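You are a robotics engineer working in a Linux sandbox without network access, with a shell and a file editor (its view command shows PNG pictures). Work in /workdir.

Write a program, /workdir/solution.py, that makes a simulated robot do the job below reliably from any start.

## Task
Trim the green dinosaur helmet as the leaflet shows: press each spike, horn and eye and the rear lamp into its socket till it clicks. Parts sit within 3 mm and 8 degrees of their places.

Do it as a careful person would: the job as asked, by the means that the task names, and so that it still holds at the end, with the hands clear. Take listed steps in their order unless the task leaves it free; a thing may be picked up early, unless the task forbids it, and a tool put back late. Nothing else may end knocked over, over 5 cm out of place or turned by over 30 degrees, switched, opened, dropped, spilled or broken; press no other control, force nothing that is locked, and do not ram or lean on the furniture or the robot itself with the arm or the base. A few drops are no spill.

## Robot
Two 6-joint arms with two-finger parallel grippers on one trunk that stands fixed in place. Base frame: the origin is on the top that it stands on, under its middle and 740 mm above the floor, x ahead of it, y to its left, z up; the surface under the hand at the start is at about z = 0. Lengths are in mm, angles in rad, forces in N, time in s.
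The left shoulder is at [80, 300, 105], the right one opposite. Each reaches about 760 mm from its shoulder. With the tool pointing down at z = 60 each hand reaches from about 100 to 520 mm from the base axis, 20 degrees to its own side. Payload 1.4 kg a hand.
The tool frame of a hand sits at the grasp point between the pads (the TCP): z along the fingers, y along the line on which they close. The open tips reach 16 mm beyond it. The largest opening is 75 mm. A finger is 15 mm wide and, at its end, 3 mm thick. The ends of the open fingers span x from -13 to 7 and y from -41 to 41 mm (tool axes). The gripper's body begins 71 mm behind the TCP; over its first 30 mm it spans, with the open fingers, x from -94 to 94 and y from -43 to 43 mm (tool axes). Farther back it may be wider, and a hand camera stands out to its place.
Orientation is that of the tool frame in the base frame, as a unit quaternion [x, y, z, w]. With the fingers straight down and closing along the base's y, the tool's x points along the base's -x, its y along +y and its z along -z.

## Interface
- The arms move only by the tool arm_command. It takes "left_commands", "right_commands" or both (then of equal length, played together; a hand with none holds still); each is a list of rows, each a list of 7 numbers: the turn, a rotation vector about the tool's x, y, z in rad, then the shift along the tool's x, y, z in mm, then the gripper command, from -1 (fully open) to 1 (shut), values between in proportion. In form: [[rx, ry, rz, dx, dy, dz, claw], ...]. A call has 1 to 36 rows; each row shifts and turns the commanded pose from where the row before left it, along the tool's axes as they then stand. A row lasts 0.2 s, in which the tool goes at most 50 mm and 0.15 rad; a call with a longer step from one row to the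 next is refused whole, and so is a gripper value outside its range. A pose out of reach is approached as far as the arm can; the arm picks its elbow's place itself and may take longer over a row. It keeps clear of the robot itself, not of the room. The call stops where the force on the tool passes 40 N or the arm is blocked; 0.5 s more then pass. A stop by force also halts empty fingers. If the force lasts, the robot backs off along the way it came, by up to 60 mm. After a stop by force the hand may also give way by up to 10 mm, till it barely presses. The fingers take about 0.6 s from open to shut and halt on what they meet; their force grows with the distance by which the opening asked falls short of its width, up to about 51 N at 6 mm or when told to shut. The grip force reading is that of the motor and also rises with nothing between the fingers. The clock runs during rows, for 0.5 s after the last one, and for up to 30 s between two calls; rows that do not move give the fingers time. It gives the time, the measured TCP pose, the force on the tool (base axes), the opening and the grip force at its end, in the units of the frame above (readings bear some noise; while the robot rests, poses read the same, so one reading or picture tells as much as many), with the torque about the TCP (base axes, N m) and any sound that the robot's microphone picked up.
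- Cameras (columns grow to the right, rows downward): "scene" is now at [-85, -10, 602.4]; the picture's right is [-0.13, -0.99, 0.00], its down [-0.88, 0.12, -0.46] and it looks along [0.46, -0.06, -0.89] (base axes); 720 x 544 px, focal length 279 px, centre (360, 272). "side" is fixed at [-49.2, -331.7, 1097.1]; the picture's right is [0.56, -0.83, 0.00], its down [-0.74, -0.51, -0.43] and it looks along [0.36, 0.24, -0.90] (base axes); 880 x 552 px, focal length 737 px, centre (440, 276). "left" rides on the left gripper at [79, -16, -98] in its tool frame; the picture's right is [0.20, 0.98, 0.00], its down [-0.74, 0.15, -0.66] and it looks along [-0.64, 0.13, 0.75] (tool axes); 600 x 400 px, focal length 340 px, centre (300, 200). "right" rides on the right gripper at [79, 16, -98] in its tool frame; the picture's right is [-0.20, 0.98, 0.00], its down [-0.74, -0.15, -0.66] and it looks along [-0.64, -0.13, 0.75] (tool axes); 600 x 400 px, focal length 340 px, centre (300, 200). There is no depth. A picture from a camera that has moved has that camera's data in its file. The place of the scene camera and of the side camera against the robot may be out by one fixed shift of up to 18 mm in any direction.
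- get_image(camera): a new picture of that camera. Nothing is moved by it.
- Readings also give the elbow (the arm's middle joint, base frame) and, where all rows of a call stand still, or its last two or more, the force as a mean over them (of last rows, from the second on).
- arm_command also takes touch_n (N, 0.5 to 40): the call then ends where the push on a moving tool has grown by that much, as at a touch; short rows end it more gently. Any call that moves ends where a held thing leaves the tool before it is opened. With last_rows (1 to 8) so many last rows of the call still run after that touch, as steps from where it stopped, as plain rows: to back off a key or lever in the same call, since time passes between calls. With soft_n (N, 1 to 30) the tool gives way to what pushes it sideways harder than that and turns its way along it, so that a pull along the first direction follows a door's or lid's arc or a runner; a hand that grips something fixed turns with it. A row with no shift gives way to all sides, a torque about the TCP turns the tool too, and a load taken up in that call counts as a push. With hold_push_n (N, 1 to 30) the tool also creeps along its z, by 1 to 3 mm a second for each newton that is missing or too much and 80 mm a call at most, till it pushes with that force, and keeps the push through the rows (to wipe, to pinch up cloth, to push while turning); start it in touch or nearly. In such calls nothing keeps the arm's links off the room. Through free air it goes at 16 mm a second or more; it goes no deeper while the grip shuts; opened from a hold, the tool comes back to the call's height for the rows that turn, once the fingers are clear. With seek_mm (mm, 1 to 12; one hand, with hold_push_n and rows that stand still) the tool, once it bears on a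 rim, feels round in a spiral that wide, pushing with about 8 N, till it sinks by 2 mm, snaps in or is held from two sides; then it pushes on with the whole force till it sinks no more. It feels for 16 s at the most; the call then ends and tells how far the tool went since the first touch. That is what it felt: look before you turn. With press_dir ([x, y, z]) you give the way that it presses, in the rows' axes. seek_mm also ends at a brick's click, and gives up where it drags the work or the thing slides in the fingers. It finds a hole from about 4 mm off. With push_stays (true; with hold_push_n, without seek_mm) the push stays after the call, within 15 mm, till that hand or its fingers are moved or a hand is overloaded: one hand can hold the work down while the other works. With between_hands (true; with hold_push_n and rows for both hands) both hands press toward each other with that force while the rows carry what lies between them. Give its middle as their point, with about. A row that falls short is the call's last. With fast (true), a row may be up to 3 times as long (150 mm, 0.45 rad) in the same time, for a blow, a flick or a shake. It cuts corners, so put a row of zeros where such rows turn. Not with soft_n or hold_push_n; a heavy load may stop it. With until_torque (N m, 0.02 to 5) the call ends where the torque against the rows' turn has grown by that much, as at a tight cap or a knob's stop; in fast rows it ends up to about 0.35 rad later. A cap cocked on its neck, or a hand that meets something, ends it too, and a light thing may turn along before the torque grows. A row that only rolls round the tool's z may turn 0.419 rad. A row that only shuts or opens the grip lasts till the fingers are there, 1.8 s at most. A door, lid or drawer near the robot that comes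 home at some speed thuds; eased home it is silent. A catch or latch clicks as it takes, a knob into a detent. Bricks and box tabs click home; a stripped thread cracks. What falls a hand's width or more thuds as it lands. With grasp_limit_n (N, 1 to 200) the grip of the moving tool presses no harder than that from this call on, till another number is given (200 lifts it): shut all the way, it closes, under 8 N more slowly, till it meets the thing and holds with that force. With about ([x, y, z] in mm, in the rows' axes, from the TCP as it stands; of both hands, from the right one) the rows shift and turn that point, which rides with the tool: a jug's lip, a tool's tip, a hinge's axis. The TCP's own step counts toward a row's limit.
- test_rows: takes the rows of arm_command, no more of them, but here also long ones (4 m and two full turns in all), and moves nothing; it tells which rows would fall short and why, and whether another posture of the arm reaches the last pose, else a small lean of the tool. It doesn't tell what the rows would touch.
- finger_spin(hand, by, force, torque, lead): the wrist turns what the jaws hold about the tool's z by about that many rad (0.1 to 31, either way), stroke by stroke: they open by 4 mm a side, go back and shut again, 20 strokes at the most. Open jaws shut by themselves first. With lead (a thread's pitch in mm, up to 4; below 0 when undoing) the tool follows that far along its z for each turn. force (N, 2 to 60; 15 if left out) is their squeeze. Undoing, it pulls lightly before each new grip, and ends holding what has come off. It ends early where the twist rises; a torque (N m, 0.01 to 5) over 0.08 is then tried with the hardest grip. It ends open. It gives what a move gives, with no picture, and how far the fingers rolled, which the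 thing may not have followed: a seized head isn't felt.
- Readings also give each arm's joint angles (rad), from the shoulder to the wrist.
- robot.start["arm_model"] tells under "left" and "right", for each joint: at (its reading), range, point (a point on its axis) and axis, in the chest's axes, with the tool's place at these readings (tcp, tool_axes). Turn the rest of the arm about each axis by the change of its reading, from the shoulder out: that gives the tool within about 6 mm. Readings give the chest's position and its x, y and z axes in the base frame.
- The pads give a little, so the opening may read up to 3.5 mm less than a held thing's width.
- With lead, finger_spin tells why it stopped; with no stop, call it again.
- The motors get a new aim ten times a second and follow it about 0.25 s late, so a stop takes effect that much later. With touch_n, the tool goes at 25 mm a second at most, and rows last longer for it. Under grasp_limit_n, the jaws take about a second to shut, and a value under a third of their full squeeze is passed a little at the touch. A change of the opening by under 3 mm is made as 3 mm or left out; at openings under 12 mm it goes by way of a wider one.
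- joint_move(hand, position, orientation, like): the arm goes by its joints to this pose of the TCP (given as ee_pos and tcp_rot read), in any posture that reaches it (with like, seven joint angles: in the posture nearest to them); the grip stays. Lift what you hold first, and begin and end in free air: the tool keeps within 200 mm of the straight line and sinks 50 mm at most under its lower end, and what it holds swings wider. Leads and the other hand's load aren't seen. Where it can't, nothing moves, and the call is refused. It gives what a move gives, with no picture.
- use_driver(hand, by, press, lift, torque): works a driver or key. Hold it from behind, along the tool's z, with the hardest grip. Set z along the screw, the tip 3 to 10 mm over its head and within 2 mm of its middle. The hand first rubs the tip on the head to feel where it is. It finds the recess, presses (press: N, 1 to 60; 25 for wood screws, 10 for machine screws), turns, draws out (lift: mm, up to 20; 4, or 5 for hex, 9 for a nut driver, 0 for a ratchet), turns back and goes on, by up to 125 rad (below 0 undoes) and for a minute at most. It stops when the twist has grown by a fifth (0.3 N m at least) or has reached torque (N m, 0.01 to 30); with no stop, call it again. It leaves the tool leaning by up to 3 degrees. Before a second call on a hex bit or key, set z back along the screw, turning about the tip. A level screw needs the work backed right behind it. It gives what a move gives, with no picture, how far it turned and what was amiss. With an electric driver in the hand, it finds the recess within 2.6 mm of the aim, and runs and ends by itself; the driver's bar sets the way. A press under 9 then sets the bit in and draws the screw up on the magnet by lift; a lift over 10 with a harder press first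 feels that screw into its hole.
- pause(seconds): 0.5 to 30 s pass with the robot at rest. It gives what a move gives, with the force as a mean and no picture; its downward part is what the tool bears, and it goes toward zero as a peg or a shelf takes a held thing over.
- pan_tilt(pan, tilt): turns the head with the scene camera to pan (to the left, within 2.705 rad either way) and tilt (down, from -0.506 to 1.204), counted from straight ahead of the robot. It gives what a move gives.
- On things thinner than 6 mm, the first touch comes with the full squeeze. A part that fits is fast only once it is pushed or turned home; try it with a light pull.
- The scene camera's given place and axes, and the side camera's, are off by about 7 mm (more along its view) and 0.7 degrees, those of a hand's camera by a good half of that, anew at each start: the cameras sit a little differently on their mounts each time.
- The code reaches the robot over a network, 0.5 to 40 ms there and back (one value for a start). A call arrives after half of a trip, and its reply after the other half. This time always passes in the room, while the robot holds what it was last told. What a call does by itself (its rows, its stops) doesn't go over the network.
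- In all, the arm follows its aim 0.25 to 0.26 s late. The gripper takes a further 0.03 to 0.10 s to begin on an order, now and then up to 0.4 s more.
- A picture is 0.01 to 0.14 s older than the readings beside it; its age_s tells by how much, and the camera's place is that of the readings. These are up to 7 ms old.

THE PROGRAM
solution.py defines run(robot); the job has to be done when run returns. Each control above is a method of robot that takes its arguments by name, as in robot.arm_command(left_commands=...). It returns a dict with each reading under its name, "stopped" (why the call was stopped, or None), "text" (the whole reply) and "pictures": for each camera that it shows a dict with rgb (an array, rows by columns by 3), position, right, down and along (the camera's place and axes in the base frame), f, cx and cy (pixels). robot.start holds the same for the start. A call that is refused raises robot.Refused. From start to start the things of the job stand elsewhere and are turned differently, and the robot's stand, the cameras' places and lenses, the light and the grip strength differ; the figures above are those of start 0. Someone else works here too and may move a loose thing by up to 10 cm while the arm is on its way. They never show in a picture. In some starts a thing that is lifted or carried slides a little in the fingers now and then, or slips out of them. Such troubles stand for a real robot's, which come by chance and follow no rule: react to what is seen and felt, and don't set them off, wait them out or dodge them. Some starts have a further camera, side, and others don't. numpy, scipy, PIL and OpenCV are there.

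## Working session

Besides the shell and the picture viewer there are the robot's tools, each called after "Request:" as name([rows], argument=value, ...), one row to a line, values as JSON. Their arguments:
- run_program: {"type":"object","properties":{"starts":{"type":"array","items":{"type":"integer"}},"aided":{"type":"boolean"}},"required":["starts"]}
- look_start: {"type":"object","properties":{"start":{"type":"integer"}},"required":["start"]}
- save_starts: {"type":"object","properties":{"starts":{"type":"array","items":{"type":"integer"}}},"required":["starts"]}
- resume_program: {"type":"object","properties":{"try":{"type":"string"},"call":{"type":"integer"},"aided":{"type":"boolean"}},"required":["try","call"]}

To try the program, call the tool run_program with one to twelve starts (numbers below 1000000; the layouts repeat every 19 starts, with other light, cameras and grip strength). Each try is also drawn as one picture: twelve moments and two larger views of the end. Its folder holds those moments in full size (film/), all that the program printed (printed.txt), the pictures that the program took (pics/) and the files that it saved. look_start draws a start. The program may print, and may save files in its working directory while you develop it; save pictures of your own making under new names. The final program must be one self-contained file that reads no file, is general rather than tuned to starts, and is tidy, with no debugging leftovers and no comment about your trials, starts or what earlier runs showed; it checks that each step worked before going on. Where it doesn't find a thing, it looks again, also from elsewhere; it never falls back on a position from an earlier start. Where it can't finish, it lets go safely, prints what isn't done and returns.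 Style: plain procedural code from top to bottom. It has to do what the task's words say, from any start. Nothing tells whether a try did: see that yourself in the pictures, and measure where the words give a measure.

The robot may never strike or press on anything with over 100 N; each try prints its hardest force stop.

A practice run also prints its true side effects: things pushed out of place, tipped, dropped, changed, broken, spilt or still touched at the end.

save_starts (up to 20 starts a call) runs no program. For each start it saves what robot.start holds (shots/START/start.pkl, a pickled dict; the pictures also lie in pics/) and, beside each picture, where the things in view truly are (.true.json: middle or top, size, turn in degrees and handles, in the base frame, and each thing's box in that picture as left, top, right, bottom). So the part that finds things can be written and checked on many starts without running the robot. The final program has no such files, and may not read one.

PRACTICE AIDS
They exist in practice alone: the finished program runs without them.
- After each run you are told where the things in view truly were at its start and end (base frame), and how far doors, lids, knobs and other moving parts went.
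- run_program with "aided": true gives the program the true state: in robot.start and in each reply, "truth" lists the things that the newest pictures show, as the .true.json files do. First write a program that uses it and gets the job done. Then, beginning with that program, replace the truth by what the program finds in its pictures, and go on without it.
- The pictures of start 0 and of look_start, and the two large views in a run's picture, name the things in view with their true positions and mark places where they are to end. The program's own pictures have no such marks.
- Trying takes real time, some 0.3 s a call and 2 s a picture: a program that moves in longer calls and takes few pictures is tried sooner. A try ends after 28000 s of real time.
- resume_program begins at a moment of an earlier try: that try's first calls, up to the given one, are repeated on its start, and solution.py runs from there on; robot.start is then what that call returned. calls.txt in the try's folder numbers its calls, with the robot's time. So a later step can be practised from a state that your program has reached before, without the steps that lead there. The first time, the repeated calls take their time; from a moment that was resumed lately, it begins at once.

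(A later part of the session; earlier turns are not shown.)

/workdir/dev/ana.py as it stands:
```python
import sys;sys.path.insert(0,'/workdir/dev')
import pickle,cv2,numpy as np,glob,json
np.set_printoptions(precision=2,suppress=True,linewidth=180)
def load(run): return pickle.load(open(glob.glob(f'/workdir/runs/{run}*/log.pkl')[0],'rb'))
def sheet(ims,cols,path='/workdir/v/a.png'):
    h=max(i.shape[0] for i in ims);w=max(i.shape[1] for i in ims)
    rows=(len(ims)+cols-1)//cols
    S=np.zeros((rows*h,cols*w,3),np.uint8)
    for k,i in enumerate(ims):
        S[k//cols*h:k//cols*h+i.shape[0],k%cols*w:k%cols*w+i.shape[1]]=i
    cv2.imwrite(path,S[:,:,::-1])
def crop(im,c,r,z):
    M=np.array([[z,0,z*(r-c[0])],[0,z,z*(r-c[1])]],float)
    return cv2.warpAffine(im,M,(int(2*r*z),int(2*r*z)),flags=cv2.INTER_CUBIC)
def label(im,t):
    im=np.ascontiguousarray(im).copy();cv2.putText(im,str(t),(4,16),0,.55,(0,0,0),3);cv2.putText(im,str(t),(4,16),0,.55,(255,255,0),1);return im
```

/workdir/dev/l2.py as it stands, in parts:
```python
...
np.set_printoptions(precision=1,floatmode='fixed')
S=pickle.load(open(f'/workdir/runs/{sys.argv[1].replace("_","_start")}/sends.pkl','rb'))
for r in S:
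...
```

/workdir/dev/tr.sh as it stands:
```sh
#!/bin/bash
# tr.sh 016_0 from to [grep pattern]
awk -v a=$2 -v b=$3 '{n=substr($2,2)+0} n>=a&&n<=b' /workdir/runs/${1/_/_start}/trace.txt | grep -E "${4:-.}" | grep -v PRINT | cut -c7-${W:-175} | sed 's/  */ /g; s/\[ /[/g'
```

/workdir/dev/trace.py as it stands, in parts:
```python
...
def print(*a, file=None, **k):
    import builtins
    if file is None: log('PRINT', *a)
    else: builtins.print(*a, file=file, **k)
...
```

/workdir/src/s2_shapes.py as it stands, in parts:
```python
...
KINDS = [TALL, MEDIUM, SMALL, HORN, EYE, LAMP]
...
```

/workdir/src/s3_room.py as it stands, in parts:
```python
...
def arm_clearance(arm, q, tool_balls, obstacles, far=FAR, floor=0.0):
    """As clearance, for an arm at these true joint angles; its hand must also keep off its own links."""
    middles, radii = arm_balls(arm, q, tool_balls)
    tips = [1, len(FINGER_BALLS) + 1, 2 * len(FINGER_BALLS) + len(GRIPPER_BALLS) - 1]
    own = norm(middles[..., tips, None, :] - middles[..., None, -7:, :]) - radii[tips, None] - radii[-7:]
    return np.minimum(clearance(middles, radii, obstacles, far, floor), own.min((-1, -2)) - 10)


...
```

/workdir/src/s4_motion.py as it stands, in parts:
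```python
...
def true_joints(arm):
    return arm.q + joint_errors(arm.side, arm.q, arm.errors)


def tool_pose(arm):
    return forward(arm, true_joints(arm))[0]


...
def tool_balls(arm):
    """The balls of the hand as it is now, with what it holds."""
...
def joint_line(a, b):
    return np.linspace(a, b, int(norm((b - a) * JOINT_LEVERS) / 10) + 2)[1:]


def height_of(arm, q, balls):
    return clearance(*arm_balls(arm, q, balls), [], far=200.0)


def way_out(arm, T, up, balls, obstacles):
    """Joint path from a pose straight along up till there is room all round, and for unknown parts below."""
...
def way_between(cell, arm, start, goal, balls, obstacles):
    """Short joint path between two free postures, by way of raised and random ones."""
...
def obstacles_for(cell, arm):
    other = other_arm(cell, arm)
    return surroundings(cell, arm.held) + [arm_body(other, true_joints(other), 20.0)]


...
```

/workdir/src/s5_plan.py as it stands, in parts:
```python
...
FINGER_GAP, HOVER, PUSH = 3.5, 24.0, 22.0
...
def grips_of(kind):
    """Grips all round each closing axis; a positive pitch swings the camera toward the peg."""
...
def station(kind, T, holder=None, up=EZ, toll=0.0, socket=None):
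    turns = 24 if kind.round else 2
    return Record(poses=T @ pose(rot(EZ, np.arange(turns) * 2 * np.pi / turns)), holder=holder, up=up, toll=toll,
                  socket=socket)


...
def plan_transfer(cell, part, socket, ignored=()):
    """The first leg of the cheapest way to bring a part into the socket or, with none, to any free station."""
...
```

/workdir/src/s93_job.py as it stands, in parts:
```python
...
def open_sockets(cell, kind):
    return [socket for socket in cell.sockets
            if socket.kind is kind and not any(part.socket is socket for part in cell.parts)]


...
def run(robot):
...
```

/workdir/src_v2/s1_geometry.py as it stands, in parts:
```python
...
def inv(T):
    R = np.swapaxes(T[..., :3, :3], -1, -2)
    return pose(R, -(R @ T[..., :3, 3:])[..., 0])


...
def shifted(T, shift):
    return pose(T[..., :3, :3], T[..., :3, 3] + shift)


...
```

```bash
cd /workdir; for a in "016_0 354 423" "016_4 405 469" "016_4 758 834" "016_5 551 627"; do echo "== $a"; W=110 dev/tr.sh $a "TAP|DELIV|SETB"; done
```

```text
== 016_0 354 423
#354 DELIVER small spike left w27 p55 c2.2 ->H 6.3 [329.8 222.1 17.5]
#365 TAP from [0.0 -0.0 5.0] read [-2.7 7.0 -0.6] seen [-0.8 5.0 -0.2]
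#373 TAP from [0.3 -1.2 4.9] read [-2.9 5.5 -0.7] seen [-2.6 4.0 -0.1]
#381 TAP from [1.4 -2.4 4.9] read [-1.2 4.8 0.2] seen [-0.9 5.3 0.1]
#387 TAP from [1.7 -3.6 5.0] read [-0.8 3.7 -0.2] seen [-2.4 2.5 0.7]
#392 TAP from [2.7 -4.6 5.1] read [-0.4 1.4 -0.8] seen [-1.5 1.0 0.6]
#399 TAP from [3.3 -5.5 5.2] read [1.4 2.6 0.0] seen [0.4 1.9 0.1]
#404 TAP from [3.1 -7.0 5.2] read [5.2 -8.9 -3.9] seen [3.7 -10.6 -0.7]
#409 TAP from [1.9 -5.8 5.1] read [-1.0 1.5 0.2] seen [-0.7 0.0 0.8]
#414 TAP from [2.2 -6.7 5.2] read [-0.2 0.4 0.4] seen [-1.7 -0.4 0.6]
#422 TAP from [3.4 -7.1 5.2] read [1.7 -0.0 0.6] seen [0.8 -0.2 0.3]
#423 SETBACK the peg did not find its hole
#423 DELIVER small spike left w27 p55 c2.2 ->T 12.5 [203.6 126.3 6.0]
== 016_4 405 469
#405 DELIVER small spike left w27 p55 c2.2 ->H 5.9 [323.2 170.3 17.5]
#413 TAP from [0.0 0.0 5.0] read [-0.5 7.0 -1.1] seen [-0.2 4.2 -0.1]
#421 TAP from [0.1 -1.2 5.0] read [-0.8 5.3 -1.0] seen [-0.6 2.5 0.0]
#426 TAP from [0.3 -2.7 5.0] read [-0.8 4.1 -1.0] seen [-0.1 2.1 0.0]
#432 TAP from [0.3 -3.8 5.0] read [2.2 -4.6 -3.4] seen [3.4 -7.6 -2.0]
#438 TAP from [-0.9 -2.6 4.7] read [-1.9 3.9 -0.5] seen [-2.6 3.4 0.1]
#443 TAP from [0.2 -3.8 4.8] read [-0.7 3.8 -0.3] seen [-1.1 2.2 0.2]
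#449 TAP from [0.6 -4.8 4.8] read [2.2 -6.0 -3.1] seen [3.6 -7.0 -1.3]
#454 TAP from [-0.6 -3.6 4.7] read [-1.3 4.5 -0.0] seen [-2.1 4.2 0.2]
#460 TAP from [0.3 -4.8 4.7] read [-0.1 2.7 0.1] seen [0.0 2.4 0.2]
#468 TAP from [0.3 -6.5 4.8] read [-0.7 0.7 -0.2] seen [-1.2 -0.2 0.0]
#469 SETBACK the peg did not find its hole
#469 DELIVER small spike left w27 p55 c2.2 ->H 6.2 [323.2 170.3 17.5]
== 016_4 758 834
#758 DELIVER eye left w27 p60 c0.0 ->S 1.0 [276.4 -211.1 91.8]
#766 TAP from [0.0 0.0 5.0] read [1.0 -0.6 -3.3] seen [1.6 -1.0 -2.7]
#772 TAP from [-1.1 0.4 4.0] read [0.7 -1.3 -5.5] seen [2.0 -3.9 -2.6]
#780 TAP from [1.9 2.1 3.2] read [3.5 -1.5 -5.5] seen [4.5 -4.5 -2.5]
#788 TAP from [2.0 3.3 2.9] read [3.9 2.7 -4.3] seen [5.2 -0.1 -1.3]
#796 TAP from [-1.0 3.5 3.1] read [0.4 1.9 -5.8] seen [1.4 -1.0 -2.7]
#804 TAP from [1.0 4.1 3.0] read [2.4 -0.5 -5.6] seen [3.5 -3.3 -2.6]
#812 TAP from [1.0 5.3 2.9] read [3.6 4.3 -4.2] seen [4.7 1.7 -1.3]
#820 TAP from [-2.4 5.4 3.0] read [-0.8 2.9 -5.7] seen [0.5 0.2 -2.8]
#825 TAP from [0.6 5.2 2.9] read [1.0 0.9 -5.8] seen [2.3 -2.0 -2.7]
#833 TAP from [1.0 6.1 2.8] read [2.8 4.5 -3.9] seen [3.8 1.5 -1.3]
#834 SETBACK the peg did not find its hole
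#834 DELIVER eye left w27 p60 c0.0 ->S 4.0 [276.4 -211.1 91.8]
== 016_5 551 627
#551 DELIVER lamp left w22 p85 c1.0 ->S 3.4 [454.7 -168.9 100.3]
#559 TAP from [0.0 -0.0 5.0] read [0.5 0.5 -2.3] seen [-0.2 1.8 -1.3]
#567 TAP from [0.6 -2.2 4.1] read [-1.2 -1.9 -2.2] seen [-4.4 -5.9 -1.7]
#573 TAP from [1.8 -1.0 3.8] read [0.9 -1.6 -0.2] seen [0.7 -6.6 -4.2]
#581 TAP from [1.7 -0.3 3.6] read [3.1 0.3 0.1] seen [2.3 -4.7 -4.2]
#589 TAP from [0.9 0.8 3.0] read [-1.1 0.5 -3.9] seen [-2.5 -0.5 -5.0]
#596 TAP from [2.1 -0.9 2.3] read [-0.4 -0.8 -6.1] seen [-2.3 -2.8 -4.7]
#604 TAP from [3.3 -1.4 1.2] read [5.6 -2.6 -1.3] seen [4.1 -2.1 1.6]
#612 TAP from [2.1 -2.0 1.2] read [2.8 -2.7 -1.6] seen [0.9 -3.1 1.6]
#618 TAP from [3.9 -5.6 1.4] read [4.7 -7.3 -3.5] seen [2.8 -8.7 -1.2]
#626 TAP from [1.3 1.0 3.2] read [1.9 0.4 -1.7] seen [-0.7 -3.3 -1.5]
#627 SETBACK the peg did not find its hole
#627 DELIVER lamp left w22 p85 c1.0 ->S 6.3 [454.7 -168.9 100.3]
```

```bash
cd /workdir; cat dev/ov.py; W=150 dev/tr.sh 016_4 749 781 "held|anchor|TAP"; W=150 dev/tr.sh 016_0 354 366 "held|anchor|TAP"
```

```text
import sys;sys.path.insert(0,'/workdir/dev')
from ana import *
# usage: ov.py run_dir n1 n2 ... [full]
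d=glob.glob(f'/workdir/runs/{sys.argv[1]}*')[0] if '_' not in sys.argv[1] else '/workdir/runs/'+sys.argv[1].replace('_','_start');ims=[];full='full' in sys.argv
for n in sys.argv[2:]:
    if n=='full': continue
    if '_' in n: d='/workdir/runs/'+n.replace('_','_start');continue
    f=glob.glob(f'{d}/ov/{int(n):03d}_*')[0];im=cv2.imread(f)[:,:,::-1]
    ims.append(label(im if full else im[60:360,150:450],n))
sheet(ims,2 if full else 4)
#752 anchor blue 0.62/151 hand [-0.1 -0.4 0.4][-0.2 1.5 2.2] thing 
#752 anchor white 0.78/70 hand [0.0 -0.0 0.0][-0.1 -0.1 0.0] thing [-1.6 0.8 -0.3][1.6 1.3 -0.0] ov202
#754 anchor blue 0.66/103 hand [0.3 0.4 -0.2][-2.2 0.3 -1.9] thing 
#754 anchor white 0.60/86 hand [-0.0 0.5 -0.0][1.4 -1.0 -0.2] thing [0.2 -0.1 0.2][-0.3 -0.0 -0.5] ov203
#758 held 0.52/53 w25.1 change [0.2 -0.7 -0.4][-5.7 1.3 6.2] vs plan [0.2 -0.5 -0.4][-5.1 1.3 6.3] ov204
#761 anchor green 0.70/264 hand [0.2 -0.2 0.3][-3.7 1.0 -0.0] thing 
#761 held 0.20/100 w25.1 change [0.0 0.0 0.0][0.0 0.0 0.0] vs plan [0.2 -0.5 -0.4][-5.1 1.3 6.3] ov205
#763 anchor green 0.70/297 hand [-0.0 -0.2 -0.0][0.1 0.1 0.6] thing 
#763 held 0.17/59 w25.1 change [0.0 0.0 0.0][0.0 0.0 0.0] vs plan [0.2 -0.5 -0.4][-5.1 1.3 6.3] ov206
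#766 anchor green 0.65/305 hand [-0.1 0.0 -0.3][-0.5 -0.5 -0.2] thing 
#766 held 0.16/43 w25.1 change [0.0 0.0 0.0][0.0 0.0 0.0] vs plan [0.2 -0.5 -0.4][-5.1 1.3 6.3] ov207
#766 TAP from [0.0 0.0 5.0] read [1.0 -0.6 -3.3] seen [1.6 -1.0 -2.7]
#768 anchor green 0.69/316 hand [-0.0 -0.0 0.2][2.9 1.3 0.7] thing 
#768 held 0.31/54 w25.1 change [0.0 0.0 0.0][0.0 0.0 0.0] vs plan [0.2 -0.5 -0.4][-5.1 1.3 6.3] ov208
#772 anchor green 0.58/326 hand [-0.1 0.1 -0.5][-3.5 -1.7 -0.8] thing 
#772 held 0.22/37 w25.1 change [0.0 0.0 0.0][0.0 0.0 0.0] vs plan [0.2 -0.5 -0.4][-5.1 1.3 6.3] ov209
#772 TAP from [-1.1 0.4 4.0] read [0.7 -1.3 -5.5] seen [2.0 -3.9 -2.6]
#774 anchor green 0.69/307 hand [-0.1 -0.1 -0.1][0.1 0.0 0.5] thing 
#774 held 0.14/49 w25.1 change [0.0 0.0 0.0][0.0 0.0 0.0] vs plan [0.2 -0.5 -0.4][-5.1 1.3 6.3] ov210
#780 anchor green 0.58/331 hand [-0.1 0.1 -0.6][-3.9 -1.3 -0.8] thing 
#780 held 0.17/40 w25.1 change [0.0 0.0 0.0][0.0 0.0 0.0] vs plan [0.2 -0.5 -0.4][-5.1 1.3 6.3] ov211
#780 TAP from [1.9 2.1 3.2] read [3.5 -1.5 -5.5] seen [4.5 -4.5 -2.5]
#354 held 0.77/73 w26.5 change [-0.0 0.3 -0.1][0.1 -0.2 -0.2] vs plan [-0.0 0.3 -0.1][0.1 -0.2 0.2] ov116
#357 anchor blue 0.63/161 hand [-0.5 -1.1 -0.7][-4.3 4.1 1.6] thing 
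#357 held 0.84/73 w26.5 change [-0.1 0.2 0.1][-0.2 0.0 0.3] vs plan [-0.1 0.5 0.0][-0.1 -0.2 0.5] ov117
#359 anchor blue 0.68/234 hand [-0.2 -0.1 0.4][-2.6 1.6 -0.0] thing 
#359 held 0.84/74 w26.5 change [-0.1 0.8 -0.3][-0.1 0.0 0.2] vs plan [-0.2 1.3 -0.3][-0.2 -0.2 0.7] ov118
#365 anchor blue 0.69/216 hand [-0.1 0.1 -0.4][-2.6 -0.6 0.4] thing 
#365 held 0.83/73 w26.5 change [0.1 -0.6 0.3][0.1 -0.0 -0.1] vs plan [-0.1 0.7 -0.0][-0.2 -0.2 0.5] ov119
#365 TAP from [0.0 -0.0 5.0] read [-2.7 7.0 -0.6] seen [-0.8 5.0 -0.2]
```

```bash
cd /workdir; cat src/s7_match.py; sed -n 1,57p src/s8_calibrate.py
```

```text
# ---------------------------------------------------------------- matching outlines to a picture
# Each paint has a mix of red, green and blue in which it is brighter than what surrounds it, and the step in
# that mix that makes a fair edge. Cream is so near to the table's colour that a step either way counts.

PAINTS = {'purple': ((0.3, -1.2, 0.8), 12), 'orange': ((1.0, -0.4, -0.9), 14), 'yellow': ((0.4, 0.6, -1.5), 14),
          'red': ((1.0, -1.2, -0.1), 12), 'white': ((-0.3, 0.0, 1.0), 7), 'black': ((-0.5, -0.4, -0.1), 12),
          'cream': ((0.4, 0.4, 0.2), 4), 'green': ((-0.9, 1.0, -0.1), 7), 'socket': ((0.5, -1.0, 0.5), 8),
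          'vent': ((0.5, -1.0, 0.5), 8), 'blue': ((-1.0, 0.0, 0.8), 7), 'hole': ((0.0, -0.4, -0.6), 7),
          'paper': ((0.2, 0.2, 0.6), 10)}


def edge_steps(view, paints, pixels, normals, reach):
    """How much the paint's mix drops across each pixel, in units of a fair edge."""
    steps = np.zeros(pixels.shape[:-1], np.float32)
    for paint in set(paints):
        mix, fair = PAINTS[paint]
        if (paint, reach) not in view.layers:
            view.layers[paint, reach] = cv2.GaussianBlur(np.float32(view.rgb) @ np.float32(mix) / fair, (0, 0), 0.2 + 0.5 * reach)
        layer, which = view.layers[paint, reach], paints == paint
        at, across = pixels[..., which, :], reach * normals[which]
        step = sample(layer, at - across) - sample(layer, at + across)
        steps[..., which] = abs(step) if paint == 'cream' else step
    return steps


def outline(view, thing, T, spacing):
    """Points of a thing's visible outline, their outward directions in the picture and their paints."""
    eye = apply(inv(T), view.C[:3, 3])
    points, planes, paints = [np.zeros((0, 3))], [np.zeros((0, 3))], []
    for piece in thing.shape:
        if piece.paint is None or piece.facing is not None and unit(eye - piece.points[0]) @ piece.facing < 0.35:
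            continue
        edges = piece.edges
        if piece.facing is None:
            edges = edges[(piece.faces @ np.append(eye, 1)).prod(1) < 0]
        a, b = edges[:, 0] - eye, edges[:, 1] - eye
        along = np.r_[0, np.cumsum(norm(unit(a) - unit(b))) * view.f]
        count = int(along[-1] / spacing) + 4 if len(edges) else 0
        edge, share = np.divmod(np.interp((np.arange(count) + 0.5) / max(count, 1) * along[-1], along, range(len(along))), 1)
        a, b = a[edge.astype(int)], b[edge.astype(int)]
        found, plane = eye + a + share[:, None] * (b - a), np.cross(a, b)
        plane *= np.sign(plane @ (eye - piece.points.mean(0)))[:, None]
        keep = np.ones(count, bool)
        for other in solids(thing.shape) if piece.facing is None else []:
            if other is not piece:
                keep &= ~hidden(eye, found, [body([other], np.eye(4))], 0.3, 0.5, beyond=other.paint == piece.paint)
        points.append(found[keep])
        planes.append(plane[keep])
        paints += [piece.paint] * keep.sum()
    points, paints = apply(T, np.vstack(points)), np.array(paints, str)
    normals = unit((np.vstack(planes) @ T[:3, :3].T @ view.C[:3, :3])[:, :2])
    keep = ~covered(view, points, getattr(thing, 'stands_for', thing))
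    outlines = [outline(view, part, T @ part.socket.T, spacing) for part in getattr(thing, 'trim', ())]
    return [np.concatenate(all_of) for all_of in zip((points[keep], normals[keep], paints[keep]), *outlines)]


def pixel_slopes(view, T, points):
    """How the points' pixels move with a step of the thing's pose."""
    local = apply(inv(view.C), points)
    lens = np.concatenate([np.broadcast_to(np.eye(2), (len(points), 2, 2)), -local[:, :2, None] / local[:, 2:, None]], 2)
    moves = np.concatenate([-skew(points - T[:3, 3]), np.broadcast_to(np.eye(3), (len(points), 3, 3))], 2)
    return view.f / local[:, 2:, None] * lens @ view.C[:3, :3].T @ moves


def support(steps):
    return steps / (1 + abs(steps))


def coarse_fit(view, thing, T, cov, random, samples):
    """Search the poses that the covariance allows, from coarse to fine; gives the best and its score."""
    points, normals, paints = outline(view, thing, T, 5.0)
    if len(points) < 8:
        return T, -1.0
    few = random.permutation(len(points))[:160]
    points, normals, paints = points[few], normals[few], paints[few]
    pixels, slopes = project(view, points), pixel_slopes(view, T, points) @ np.linalg.cholesky(cov)
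    middle, shape = np.zeros(6), np.eye(6)
    for _ in range(6):
        blur = np.sqrt(((np.einsum('ni,nij->nj', normals, slopes) @ shape) ** 2).sum(1).mean())
        tries = middle + np.r_[[np.zeros(6)], random.normal(0, 1.2, (samples, 6))] @ shape.T
        moved = pixels + (tries @ slopes.reshape(-1, 6).T).reshape(len(tries), -1, 2)
        steps = edge_steps(view, paints, moved, normals, 2 if blur < 6 else 4 if blur < 14 else 8)
        scores = (support(steps / 2) * in_picture(view, moved, 0)).mean(1) - 0.004 * (tries ** 2).sum(1)
        best = tries[np.argsort(-scores)[:max(samples // 25, 10)]]
        middle, shape = best[:3].mean(0), np.linalg.cholesky(np.cov(best.T) + 0.15 * shape @ shape.T)
        if blur < 2.0:
            break
    return nudged(T, np.linalg.cholesky(cov) @ best[0]), scores.max()


def nearest_edges(view, points, normals, paints, reach):
    """How many pixels outward of each point the picture has its edge, and how clear that is."""
    offsets = np.arange(-reach - 1, reach + 1.1, 0.5)
    pixels = project(view, points) + offsets[:, None, None] * normals
    beside = np.array([-1, 0, 1])[:, None, None, None] * normals[:, ::-1] * (1.2, -1.2)
    steps = edge_steps(view, paints, pixels + beside, normals, 1).mean(0)
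    before, here, after = steps[:-2], steps[1:-1], steps[2:]
    liking = support(here) * ((here >= before) & (here > after)) * np.exp(-0.5 * (offsets[1:-1, None] / reach) ** 2)
    at = liking.argmax(0), np.arange(len(points))
    bend = np.minimum(before[at] - 2 * here[at] + after[at], -1e-6)
    misses = offsets[1:-1][at[0]] + 0.25 * np.clip((before[at] - after[at]) / bend, -2, 2)
    return misses, np.where(liking[at] > 0, support(here[at]), 0)


def fine_fit(view, thing, T, expected, cov):
    """Pull the outline onto the nearest edges; gives the pose, what the edges tell of it and how well they fit.

    Blur and shading make each paint look a little larger or smaller than it is, which must not count as depth.
    """
    for turn, reach in enumerate((4.0, 3.0, 2.5, 2.0, 1.5, 1.5)):
        if turn % 2 == 0:
            points, normals, paints = outline(view, thing, T, 3.0)
            local = apply(inv(T), points)
        if len(points) < 12:
            return Record(T=expected, told=np.zeros((6, 6)), score=0.0, count=0)
        points = apply(T, local)
        blur = np.hypot(0.45, 0.2 * view.f / norm(points - view.C[:3, 3]))
        misses, strength = nearest_edges(view, points, normals, paints, reach)
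        weights = (strength / blur) ** 2 / (1 + (misses / (0.8 * reach * blur)) ** 2) * min(1.0, 150 / len(points))
        slopes = np.einsum('ni,nij->nj', normals, pixel_slopes(view, T, points))
        weighted = slopes * weights[:, None]
        for same in paints == np.unique(paints)[:, None]:
            shares = weights[same] / (weights[same].sum() + 0.4 ** -2)
            misses[same] -= shares @ misses[same]
            weighted[same] -= np.outer(shares, weighted[same].sum(0))
        told, prior = weighted.T @ slopes, np.linalg.inv(cov)
        pull = slopes.T @ (weights * misses) + prior @ step_between(T, expected)
        T = nudged(T, np.linalg.solve(told + prior, pull))
    return Record(T=T, told=told, score=(strength * np.exp(-0.125 * (misses / blur) ** 2)).mean(), count=len(points))


def joint_spread(view, T, cov):
    arm = lever(T[:3, 3] - view.C[:3, 3])
    return cov + arm @ view.cov @ arm.T


def fit(view, thing, random, samples=300):
    """Where the picture shows a thing, taking the camera's pose as right."""
    cov = joint_spread(view, thing.T, thing.cov)
    rough = coarse_fit(view, thing, thing.T, cov, random, samples)[0]
    return fine_fit(view, thing, rough, thing.T, cov)


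def adopt(view, thing, found, camera=True):
    """Share what a fit found between the thing's pose and the camera's, by how unsure each was."""
    arm, cov = lever(thing.T[:3, 3] - view.C[:3, 3]), joint_spread(view, thing.T, thing.cov)
    gain = np.linalg.solve(np.eye(6) + found.told @ cov, found.told)
    thing.T = nudged(thing.T, thing.cov @ np.linalg.solve(cov, step_between(thing.T, found.T)))
    thing.cov = thing.cov - thing.cov @ gain @ thing.cov
    if camera:
        view.C = thing.T @ inv(found.T) @ view.C
        view.cov = view.cov - view.cov @ arm.T @ gain @ arm @ view.cov


# ---------------------------------------------------------------- calibration
# Every sight of the helmet or a tray ties an arm's readings to where its camera truly was; every sight of the
# fingers ties the camera to the hand.

JOINT_PLAY = 0.002


def camera_slopes(arm, q):
    """Camera poses at these readings, and how they move with the arm's errors."""
    nudge = np.r_[[0 * ERRORS_SPREAD], np.diag(ERRORS_SPREAD * 1e-3)]
    poses = camera_pose(arm.side, q[..., None, :] + nudge[:, :1] * 0, arm.errors + nudge)
    slopes = step_between(poses[..., :1, :, :], poses[..., 1:, :, :]) / (ERRORS_SPREAD[:, None] * 1e-3)
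    return poses[..., 0, :, :], np.swapaxes(slopes, -1, -2)


def play_spread(slopes):
    """What no calibration foretells about a camera's pose."""
    return JOINT_PLAY ** 2 * slopes[..., :6] @ np.swapaxes(slopes[..., :6], -1, -2) + spread(0.001, 0.4)


def calibrate(cell, rounds=2):
    """Fit both arms' errors and the poses of the helmet and the trays to all sights so far."""
    things, count = [cell.helmet] + cell.trays, len(ERRORS_SPREAD)
    arm_slots = [slice(count * a, count * (a + 1)) for a in range(2)]
    slots = {id(thing): slice(2 * count + 6 * t, 2 * count + 6 * t + 6) for t, thing in enumerate(things)}
    for _ in range(rounds):
        told = block_diag(*[np.diag(ERRORS_SPREAD ** -2)] * 2, *[np.linalg.inv(thing.first_cov) for thing in things])
        pull = told @ np.concatenate([ERRORS_USUAL - arm.errors for arm in cell.arms]
                                     + [step_between(thing.T, thing.first_T) for thing in things])
        for arm, arm_slot in zip(cell.arms, arm_slots):
            poses, slopes = camera_slopes(arm, np.array([sight.q for sight in arm.sights]).reshape(-1, 6))
            for sight, C, slope in zip(arm.sights, poses, slopes):
                moves = np.zeros((6, len(told)))
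                if sight.thing is None:
                    C, T, play = camera_mount(arm.side, arm.errors), np.eye(4), spread(0.001, 0.2)
                    slope = np.eye(count)[6:12]
                else:
                    T, play = sight.thing.T, play_spread(slope)
                    moves[:, slots[id(sight.thing)]] = -np.eye(6)
                reach, miss = lever(T[:3, 3] - C[:3, 3]), step_between(C @ sight.seen, T)
                moves[:, arm_slot] = reach @ slope
                weight = np.linalg.solve(np.eye(6) + sight.told @ reach @ play @ reach.T, sight.told)
                sight.misfit, new = miss @ weight @ miss, sight.misfit is None
                weight = weight if new else weight / (1 + sight.misfit / 20)
                told += moves.T @ weight @ moves
                pull += moves.T @ weight @ miss
        step, cov = np.linalg.solve(told, pull), np.linalg.inv(told)
        anchor = slots[id(cell.helmet)]
        cov = cov - cov[:, anchor] @ np.linalg.solve(cov[anchor, anchor] + spread(0.002, 1.0), cov[anchor])
        for arm, slot in zip(cell.arms, arm_slots):
            arm.errors, arm.errors_cov = arm.errors + step[slot], cov[slot, slot]
            arm.base = calibrated_base(arm.side, arm.errors)
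        for thing in things:
            slot = slots[id(thing)]
            thing.T, thing.cov = nudged(thing.T, step[slot]), cov[slot, slot]
```

```bash
cd /workdir; python dev/ov.py 016_4 202 203 204 205 207 211 016_0 118 119
```

```text
(no output)
```

View /workdir/v/a.png

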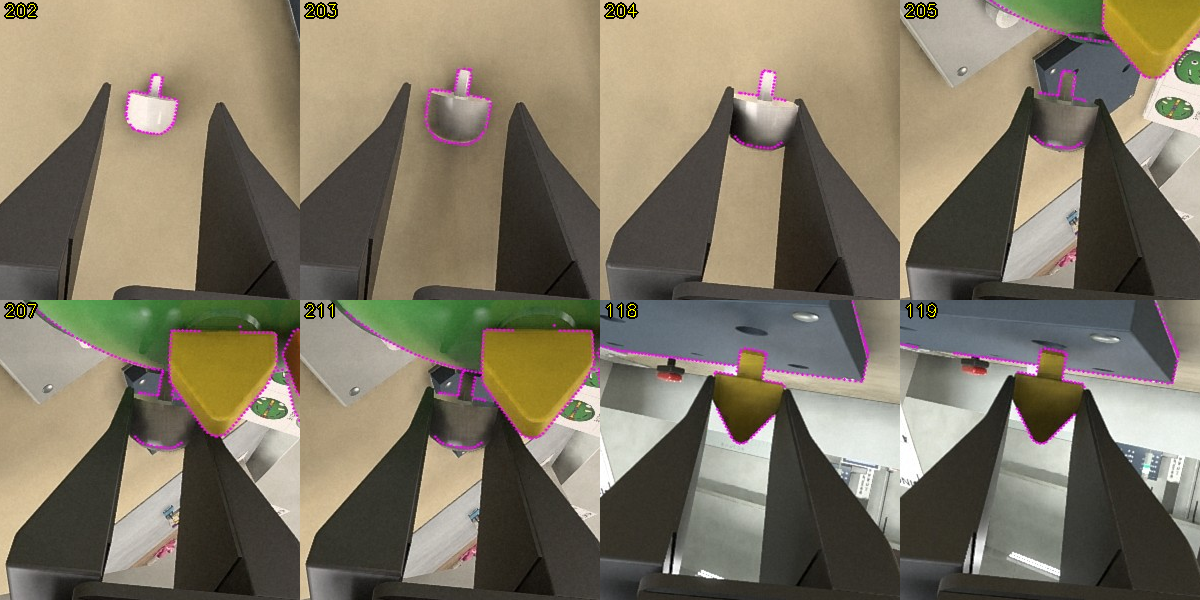

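```bash
cd /workdir; W=170 dev/tr.sh 016_5 460 494; grep -n "def look\b" -A22 src/s90_fixtures.py; grep -n "def view_of" -A16 src/s90_fixtures.py; grep -n "def take_shot\|def shoot" -A12 src/s90_fixtures.py
```

```text
#465 examine eye 0.84 [202.0 180.5 10.9] ov110
#465 inspect eye [202.0 180.5 10.9] tilt 1 moved [-2.4 -2.8 -0.2]
#465 PICK eye right w27 p-5 c0.0 ->S 0.6 [277.2 -210.5 91.6]
#469 anchor white 0.83/95 hand [-0.5 -0.0 0.1][-0.6 -2.0 -3.5] thing [0.6 0.1 -0.1][0.5 1.3 0.2] ov111
#471 anchor white 0.64/116 hand [-0.1 -0.2 0.0][-0.5 -0.2 -1.0] thing [-0.0 0.4 -0.0][0.2 0.0 0.1] ov112
#475 settle 4 5.0
#475 SETBACK the fingers do not get down beside the eye
#481 examine eye 0.84 [201.0 179.9 10.8] ov113
#481 inspect eye [201.0 179.9 10.8] tilt 1 moved [-1.7 -1.9 -0.3]
#481 PICK eye right w27 p-5 c0.0 ->S 0.6 [277.2 -210.5 91.6]
#485 anchor blue 0.64/101 hand [-0.7 0.2 0.0][-2.8 -0.3 -1.0] thing 
#485 anchor white 0.85/99 hand [-0.0 -0.3 0.0][-0.1 -0.2 -0.9] thing [-0.1 -0.2 0.2][1.7 3.7 0.5] ov114
#487 anchor blue 0.68/55 hand [-0.1 0.3 0.1][-2.0 0.7 -2.3] thing 
#487 anchor white 0.72/120 hand [0.2 0.4 0.1][1.9 -0.8 -0.3] thing [-0.5 -0.1 -0.2][-0.5 0.3 -0.3] ov115
#489 settle 2 0.6
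#492 held 0.62/94 w24.8 change [-0.6 -0.3 -0.0][1.0 0.1 0.2] vs plan [-0.6 -0.0 -0.0][0.7 0.1 -0.0] ov116
#492 DELIVER eye right w27 p-5 c0.0 ->S 1.5 [277.2 -210.5 91.6]
#493 SETBACK something holds the right arm back
#493 DELIVER eye right w27 p-5 c0.0 ->S 0.5 [277.2 -210.5 91.6]
#493 SETBACK no free way for the right arm
#493 DELIVER eye right w27 p-5 c0.0 ->S 1.4 [277.2 -210.5 91.6]
#493 SETBACK no free way for the right arm
#493 DELIVER eye right w27 p-5 c0.0 ->S 1.2 [277.2 -210.5 91.6]
#493 SETBACK no free way for the right arm
#493 DELIVER eye right w27 p-5 c0.0 ->S 3.0 [277.2 -210.5 91.6]
152:def look(cell, arm):
153-    return view_of(cell, take_shot(cell, arm))
154-
155-
156-def learn_from(cell, shot):
157-    """Add what a picture shows of the fingers, the helmet and the trays to the arm's sights."""
158-    arm, view = shot.arm, view_of(cell, shot)
159-    own = new_view(shot.picture, camera_mount(arm.side, arm.errors), arm.errors_cov[6:12, 6:12] + spread(0.001, 0.4), [])
160-    found = fit(own, body(view.hand.shape, np.eye(4), view.hand.cov), cell.random, 800)
161-    if found.score > 0.65:
162-        arm.sights.append(Record(q=shot.q, thing=None, seen=inv(own.C) @ found.T, told=found.told / 3, misfit=None))
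163-    for thing in [cell.helmet] + cell.trays:
164-        found = fit(view, thing, cell.random, 1000)
165-        if found.score > 0.45 and found.count > 120:
166-            arm.sights.append(Record(q=shot.q, thing=thing, seen=inv(view.C) @ found.T, told=found.told, misfit=None))
167-            adopt(view, thing, found)
168-            view.hand.T = view.C @ inv(camera_mount(arm.side, arm.errors))
169-    calibrate(cell)
170-    cell.jig.T = frame(cell.helmet.T[:3, 3] * (1, 1, 0), EZ, cell.helmet.T[:3, 0])
171-
172-
173-def study_cell(cell):
174-    """Look at the helmet from many postures and over the table; gives the shots."""
137:def view_of(cell, shot):
138-    """A hand's picture, placed by all that is known of its arm by now."""
139-    arm = shot.arm
140-    q, slopes = shot.q + joint_errors(arm.side, shot.q, arm.errors), camera_slopes(arm, shot.q)[1]
141-    hand = body(hand_shape(shot.opening), forward(arm, q)[0], spread(1e-5, 1e-3))
142-    upper_arm = body(arm_body(arm, q, 0.0).shape[-1:], np.eye(4))
143-    blockers = [(hand, 1.5), (upper_arm, 1.0), (shot.other, 5.0)] + [(thing, 0.0) for thing in cell.fixtures]
144-    view = new_view(shot.picture, hand.T @ camera_mount(arm.side, arm.errors),
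145-                    slopes @ arm.errors_cov @ slopes.T + play_spread(slopes), blockers, cell.parts)
146-    view.hand = hand
147-    if arm.held is not None:
148-        arm.held.T = hand.T @ arm.in_hand
149-    return view
150-
151-
152-def look(cell, arm):
153-    return view_of(cell, take_shot(cell, arm))
131:def take_shot(cell, arm):
132-    other = other_arm(cell, arm)
133-    return Record(arm=arm, q=arm.q, opening=arm.opening, other=arm_body(other, true_joints(other), 0.0),
134-                  picture=cell.robot.get_image(camera=arm.name)['pictures'][arm.name])
135-
136-
137-def view_of(cell, shot):
138-    """A hand's picture, placed by all that is known of its arm by now."""
139-    arm = shot.arm
140-    q, slopes = shot.q + joint_errors(arm.side, shot.q, arm.errors), camera_slopes(arm, shot.q)[1]
141-    hand = body(hand_shape(shot.opening), forward(arm, q)[0], spread(1e-5, 1e-3))
142-    upper_arm = body(arm_body(arm, q, 0.0).shape[-1:], np.eye(4))
143-    blockers = [(hand, 1.5), (upper_arm, 1.0), (shot.other, 5.0)] + [(thing, 0.0) for thing in cell.fixtures]
```

```bash
cd /workdir; cat > dev/sn.py <<'E'
# sn.py 016_5 from to : the sends between these calls
import sys,pickle,numpy as np
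np.set_printoptions(precision=1,suppress=True,linewidth=200,floatmode='fixed')
S=pickle.load(open('/workdir/runs/'+sys.argv[1].replace('_','_start')+'/sends.pkl','rb'))
for n,a,f1,f2,q0,a0,aims,q,F,M in S:
    if int(sys.argv[2])<=n<=int(sys.argv[3]): print(n,a[0],f1,f2,len(aims),'q',np.degrees(q),'aim-q',np.degrees(aims[-1]-q),'F',np.array(F))
E
python dev/sn.py 016_5 466 494; ls runs/016_start5/film; python dev/ov.py 016_5 111 112 115 116 full
```

```text
466 l travel follow 6 q [-11.8  16.1 107.4  86.9  50.4 -16.9] aim-q [-0.2 -1.0 -0.1  0.0 -0.4 -0.2] F [-0.1 -0.1 -0.6]
467 l travel follow 17 q [-34.1 -19.9  88.8  56.3  89.8  -3.4] aim-q [-0.7 -0.6 -0.3 -0.9 -0.1  0.2] F [-0.2 -0.2 -0.4]
468 r travel follow 34 q [  79.8   50.3   42.4   82.0   92.6 -108.3] aim-q [ 0.5 -0.3  0.8 -0.8  0.5 -0.2] F [ 0.7 -1.8  0.1]
470 r glide follow 6 q [  79.9   50.3   50.9   73.1   93.0 -107.9] aim-q [ 0.4 -1.5  1.7 -1.1  0.1  0.4] F [ 0.8  2.7 -0.7]
472 r glide follow 2 q [  79.6   49.9   54.1   70.0   91.9 -107.9] aim-q [ 0.1 -1.0  0.9 -0.5 -0.5  0.3] F [0.7 3.7 0.2]
473 r glide follow 1 q [  79.8   50.0   54.2   70.3   91.8 -107.9] aim-q [ 0.3 -1.5  0.8 -0.2 -0.4  0.3] F [ 0.6  0.8 -0.8]
474 r glide follow 1 q [  79.7   49.8   54.4   69.9   91.9 -107.9] aim-q [ 0.4 -1.5  0.6 -0.5  0.3  0.3] F [ 0.7  0.5 -0.1]
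475 r glide follow 1 q [  79.9   49.4   53.5   70.4   92.0 -107.9] aim-q [ 0.4 -1.2  0.4 -0.2  0.3  0.3] F [0.4 3.3 0.7]
476 r travel follow 4 q [  79.9   50.7   39.5   82.4   92.1 -107.9] aim-q [ 0.3  0.6 -0.3  0.4  0.2  0.3] F [-0.8 -2.7 -1.8]
477 r travel follow 34 q [-34.1 -20.8  88.8  52.9  88.6   0.6] aim-q [-0.4 -0.1 -0.0 -0.0 -0.2  0.4] F [0.4 0.2 1.3]
478 l travel follow 17 q [ -3.6  -7.7 120.3  81.9  68.2  70.7] aim-q [ 0.4  0.2  0.5  0.3 -0.5  0.8] F [0.4 0.0 0.4]
480 l travel follow 24 q [  4.2   2.0 115.5  78.4  58.7 -44.1] aim-q [ 0.2  0.1 -0.2 -0.5 -0.4 -0.2] F [-0.7  0.3 -0.3]
482 l travel follow 1 q [  4.2   1.7 115.0  79.1  58.7 -44.2] aim-q [ 0.3 -0.7 -0.6  0.5 -0.4 -0.1] F [ 0.5 -0.4 -0.8]
483 l travel follow 18 q [-34.5 -19.9  88.4  56.6  89.3  -3.2] aim-q [-0.4 -0.7  0.0 -1.1  0.3  0.1] F [ 0.4 -0.6  0.0]
484 r travel follow 23 q [ 67.4  53.5  38.4  83.7  83.0 101.4] aim-q [ 0.5 -0.8 -0.3  0.2 -0.3  0.5] F [1.4 1.9 0.2]
486 r glide follow 5 q [ 67.3  53.5  45.9  75.8  82.9 101.1] aim-q [-0.1  0.0  0.4 -0.2 -0.1 -0.3] F [0.1 0.6 1.1]
488 r glide follow 2 q [ 67.6  53.5  47.7  74.2  83.8 101.7] aim-q [ 0.4 -1.0  0.4 -0.4  0.6  0.5] F [1.2 1.9 0.5]
489 r glide follow 1 q [ 67.8  53.5  47.3  74.0  84.2 101.7] aim-q [ 0.3 -1.1 -0.2 -0.4  0.3  0.5] F [ 0.1 -0.3 -0.7]
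490 r pick set_opening 1 q [ 67.8  53.4  47.3  74.0  84.2 101.7] aim-q [ 0.4 -1.1 -0.2 -0.4  0.3  0.5] F [ 0.2 -0.1  0.1]
491 r glide follow 4 q [ 67.9  54.4  39.3  80.8  84.3 102.0] aim-q [ 0.3 -0.0  0.9 -0.5  0.2  0.2] F [-0.6 -0.2 -0.3]
493 r travel follow 3 q [ 67.9  58.4  25.3  81.8  84.5 102.0] aim-q [ 0.2  0.4 -0.7  4.8  0.1  0.2] F [-0.4 -1.6 -0.1]
00_0s.png
01_41s.png
02_81s.png
03_146s.png
04_210s.png
05_318s.png
06_438s.png
07_616s.png
08_864s.png
09_1041s.png
10_1215s.png
11_1401s.png
```

View /workdir/v/a.png

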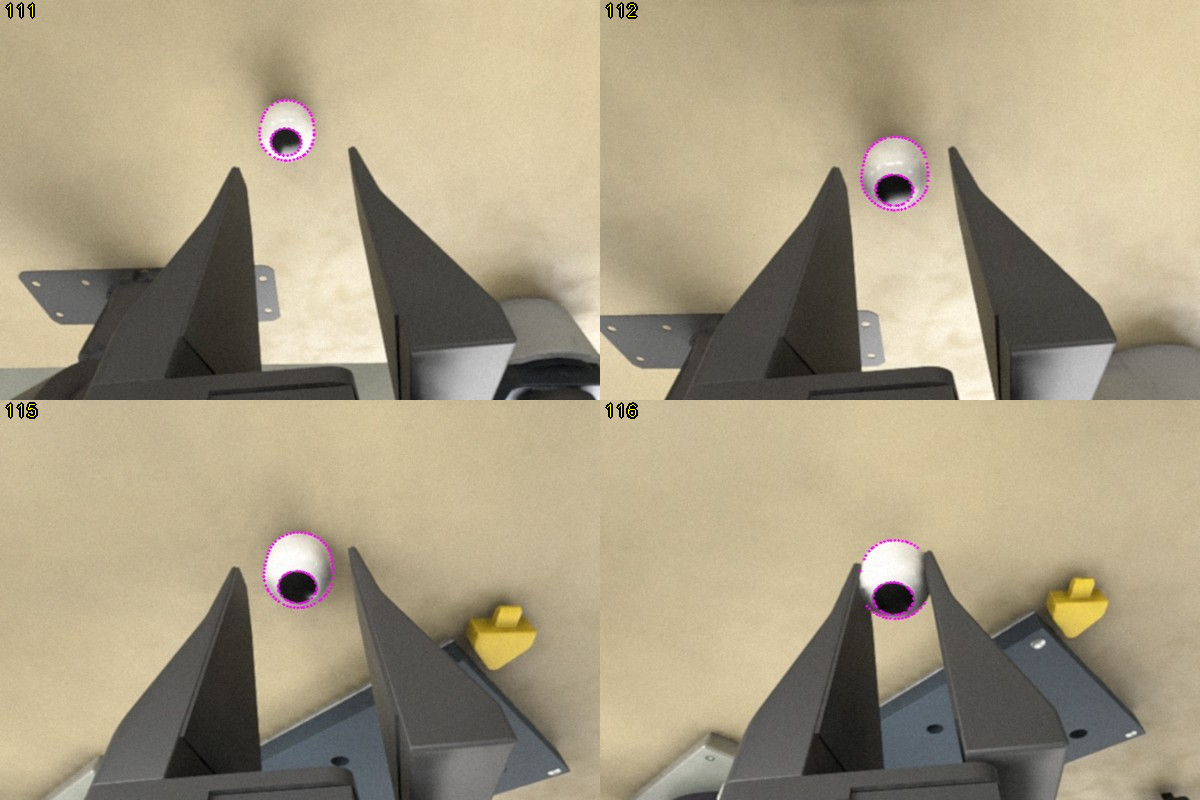

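```bash
cd /workdir; grep -n "JOINT_LOW\b" src/s1_geometry.py; cat dev/lib.py | head -30; cat > dev/q1.py <<'E'
from lib import *
np.set_printoptions(precision=1,suppress=True,linewidth=200)
cell=load('016_5','c493')
arm=cell.arms[1];part=arm.held
sock=open_sockets(cell,part.kind)
plan=plan_transfer(cell,part,sock[0]);up=plan.station.up
obs,balls=obstacles_for(cell,arm),tool_balls(arm)
print(np.degrees(true_joints(arm)),tool_pose(arm)[:3,3],[round(float(arm_clearance(arm,true_joints(arm),balls,[o])),1) for o in obs])
goal=shifted(plan.goal,HOVER*up)@inv(arm.in_hand)
arr=way_out(arm,goal,up,balls,obs)[::-1]
print(np.degrees(arr[0]),arm_clearance(arm,arr,balls,obs),height_of(arm,arr,balls),height_of(arm,true_joints(arm)[None],balls))
L=joint_line(true_joints(arm),arr[0])
print(arm_clearance(arm,L,balls,obs)[::4])
for k in range(5):
  try: t=time.time();p=way_between(cell,arm,true_joints(arm),arr[0],balls,obs);print(len(p),time.time()-t)
  except Setback as e: print(e,time.time()-t)
E
cat >> dev/lib.py <<'E'
def load(run,name):
    cell=pickle.load(open(f'/workdir/runs/{run.replace("_","_start")}/{name}.pkl','rb'))
    K={k.name:k for k in KINDS}
    for p in cell.parts+cell.sockets: p.kind=K[p.kind.name]
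    for k in KINDS:
        if k.grips is None: k.grips=grips_of(k)
    return cell
E
cd dev; OMP_NUM_THREADS=1 python q1.py
```

```text
111:JOINT_LOW = np.array([-2.583, -1.536, 0.035, -1.536, 0.035, -2.059])
import glob,sys,pickle,json,time
for _f in sorted(glob.glob('/workdir/src/s[0-9]*.py')):
    exec(compile(open(_f).read(),_f,'exec'))
np.set_printoptions(precision=2,suppress=True,linewidth=200)
def truth_of(s):
    out={}
    for f in glob.glob(f'/workdir/shots/{s}/pics/*.true.json'):
        d=json.load(open(f))
        for t in (d if isinstance(d,list) else d['things']): out[(t['name'],tuple(t['centre']))]=t
    return list(out.values())
KIND={'tall spike':TALL,'medium spike':MEDIUM,'small spike':SMALL,'dinosaur horn':HORN,'dinosaur eye':EYE,'rear lamp':LAMP}
[ 68.   58.1  26.4  85.1  85.8 101. ] [217.3 220.8  91.3] [40.0, 40.0, 40.0, 40.0, 40.0, 40.0, 40.0, 40.0, 40.0, 40.0, 40.0, 40.0, 40.0, 40.0, 40.0, 40.0, 36.5]
[ 84.5  10.6 122.4  83.  141.2 -97.3] [22.2 18.2 14.2] [73.9 71.8 69.6] [63.]
[33.5 24.  20.9 40.  40.  40.  40.  40.  40.  40.  40.  39.7 34.7 33.  35.  40.  40.  40.  40.  35.1 29.6 24.3]
94 0.020429611206054688
94 0.019792795181274414
94 0.0200042724609375
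94 0.020246028900146484
94 0.021131277084350586
```

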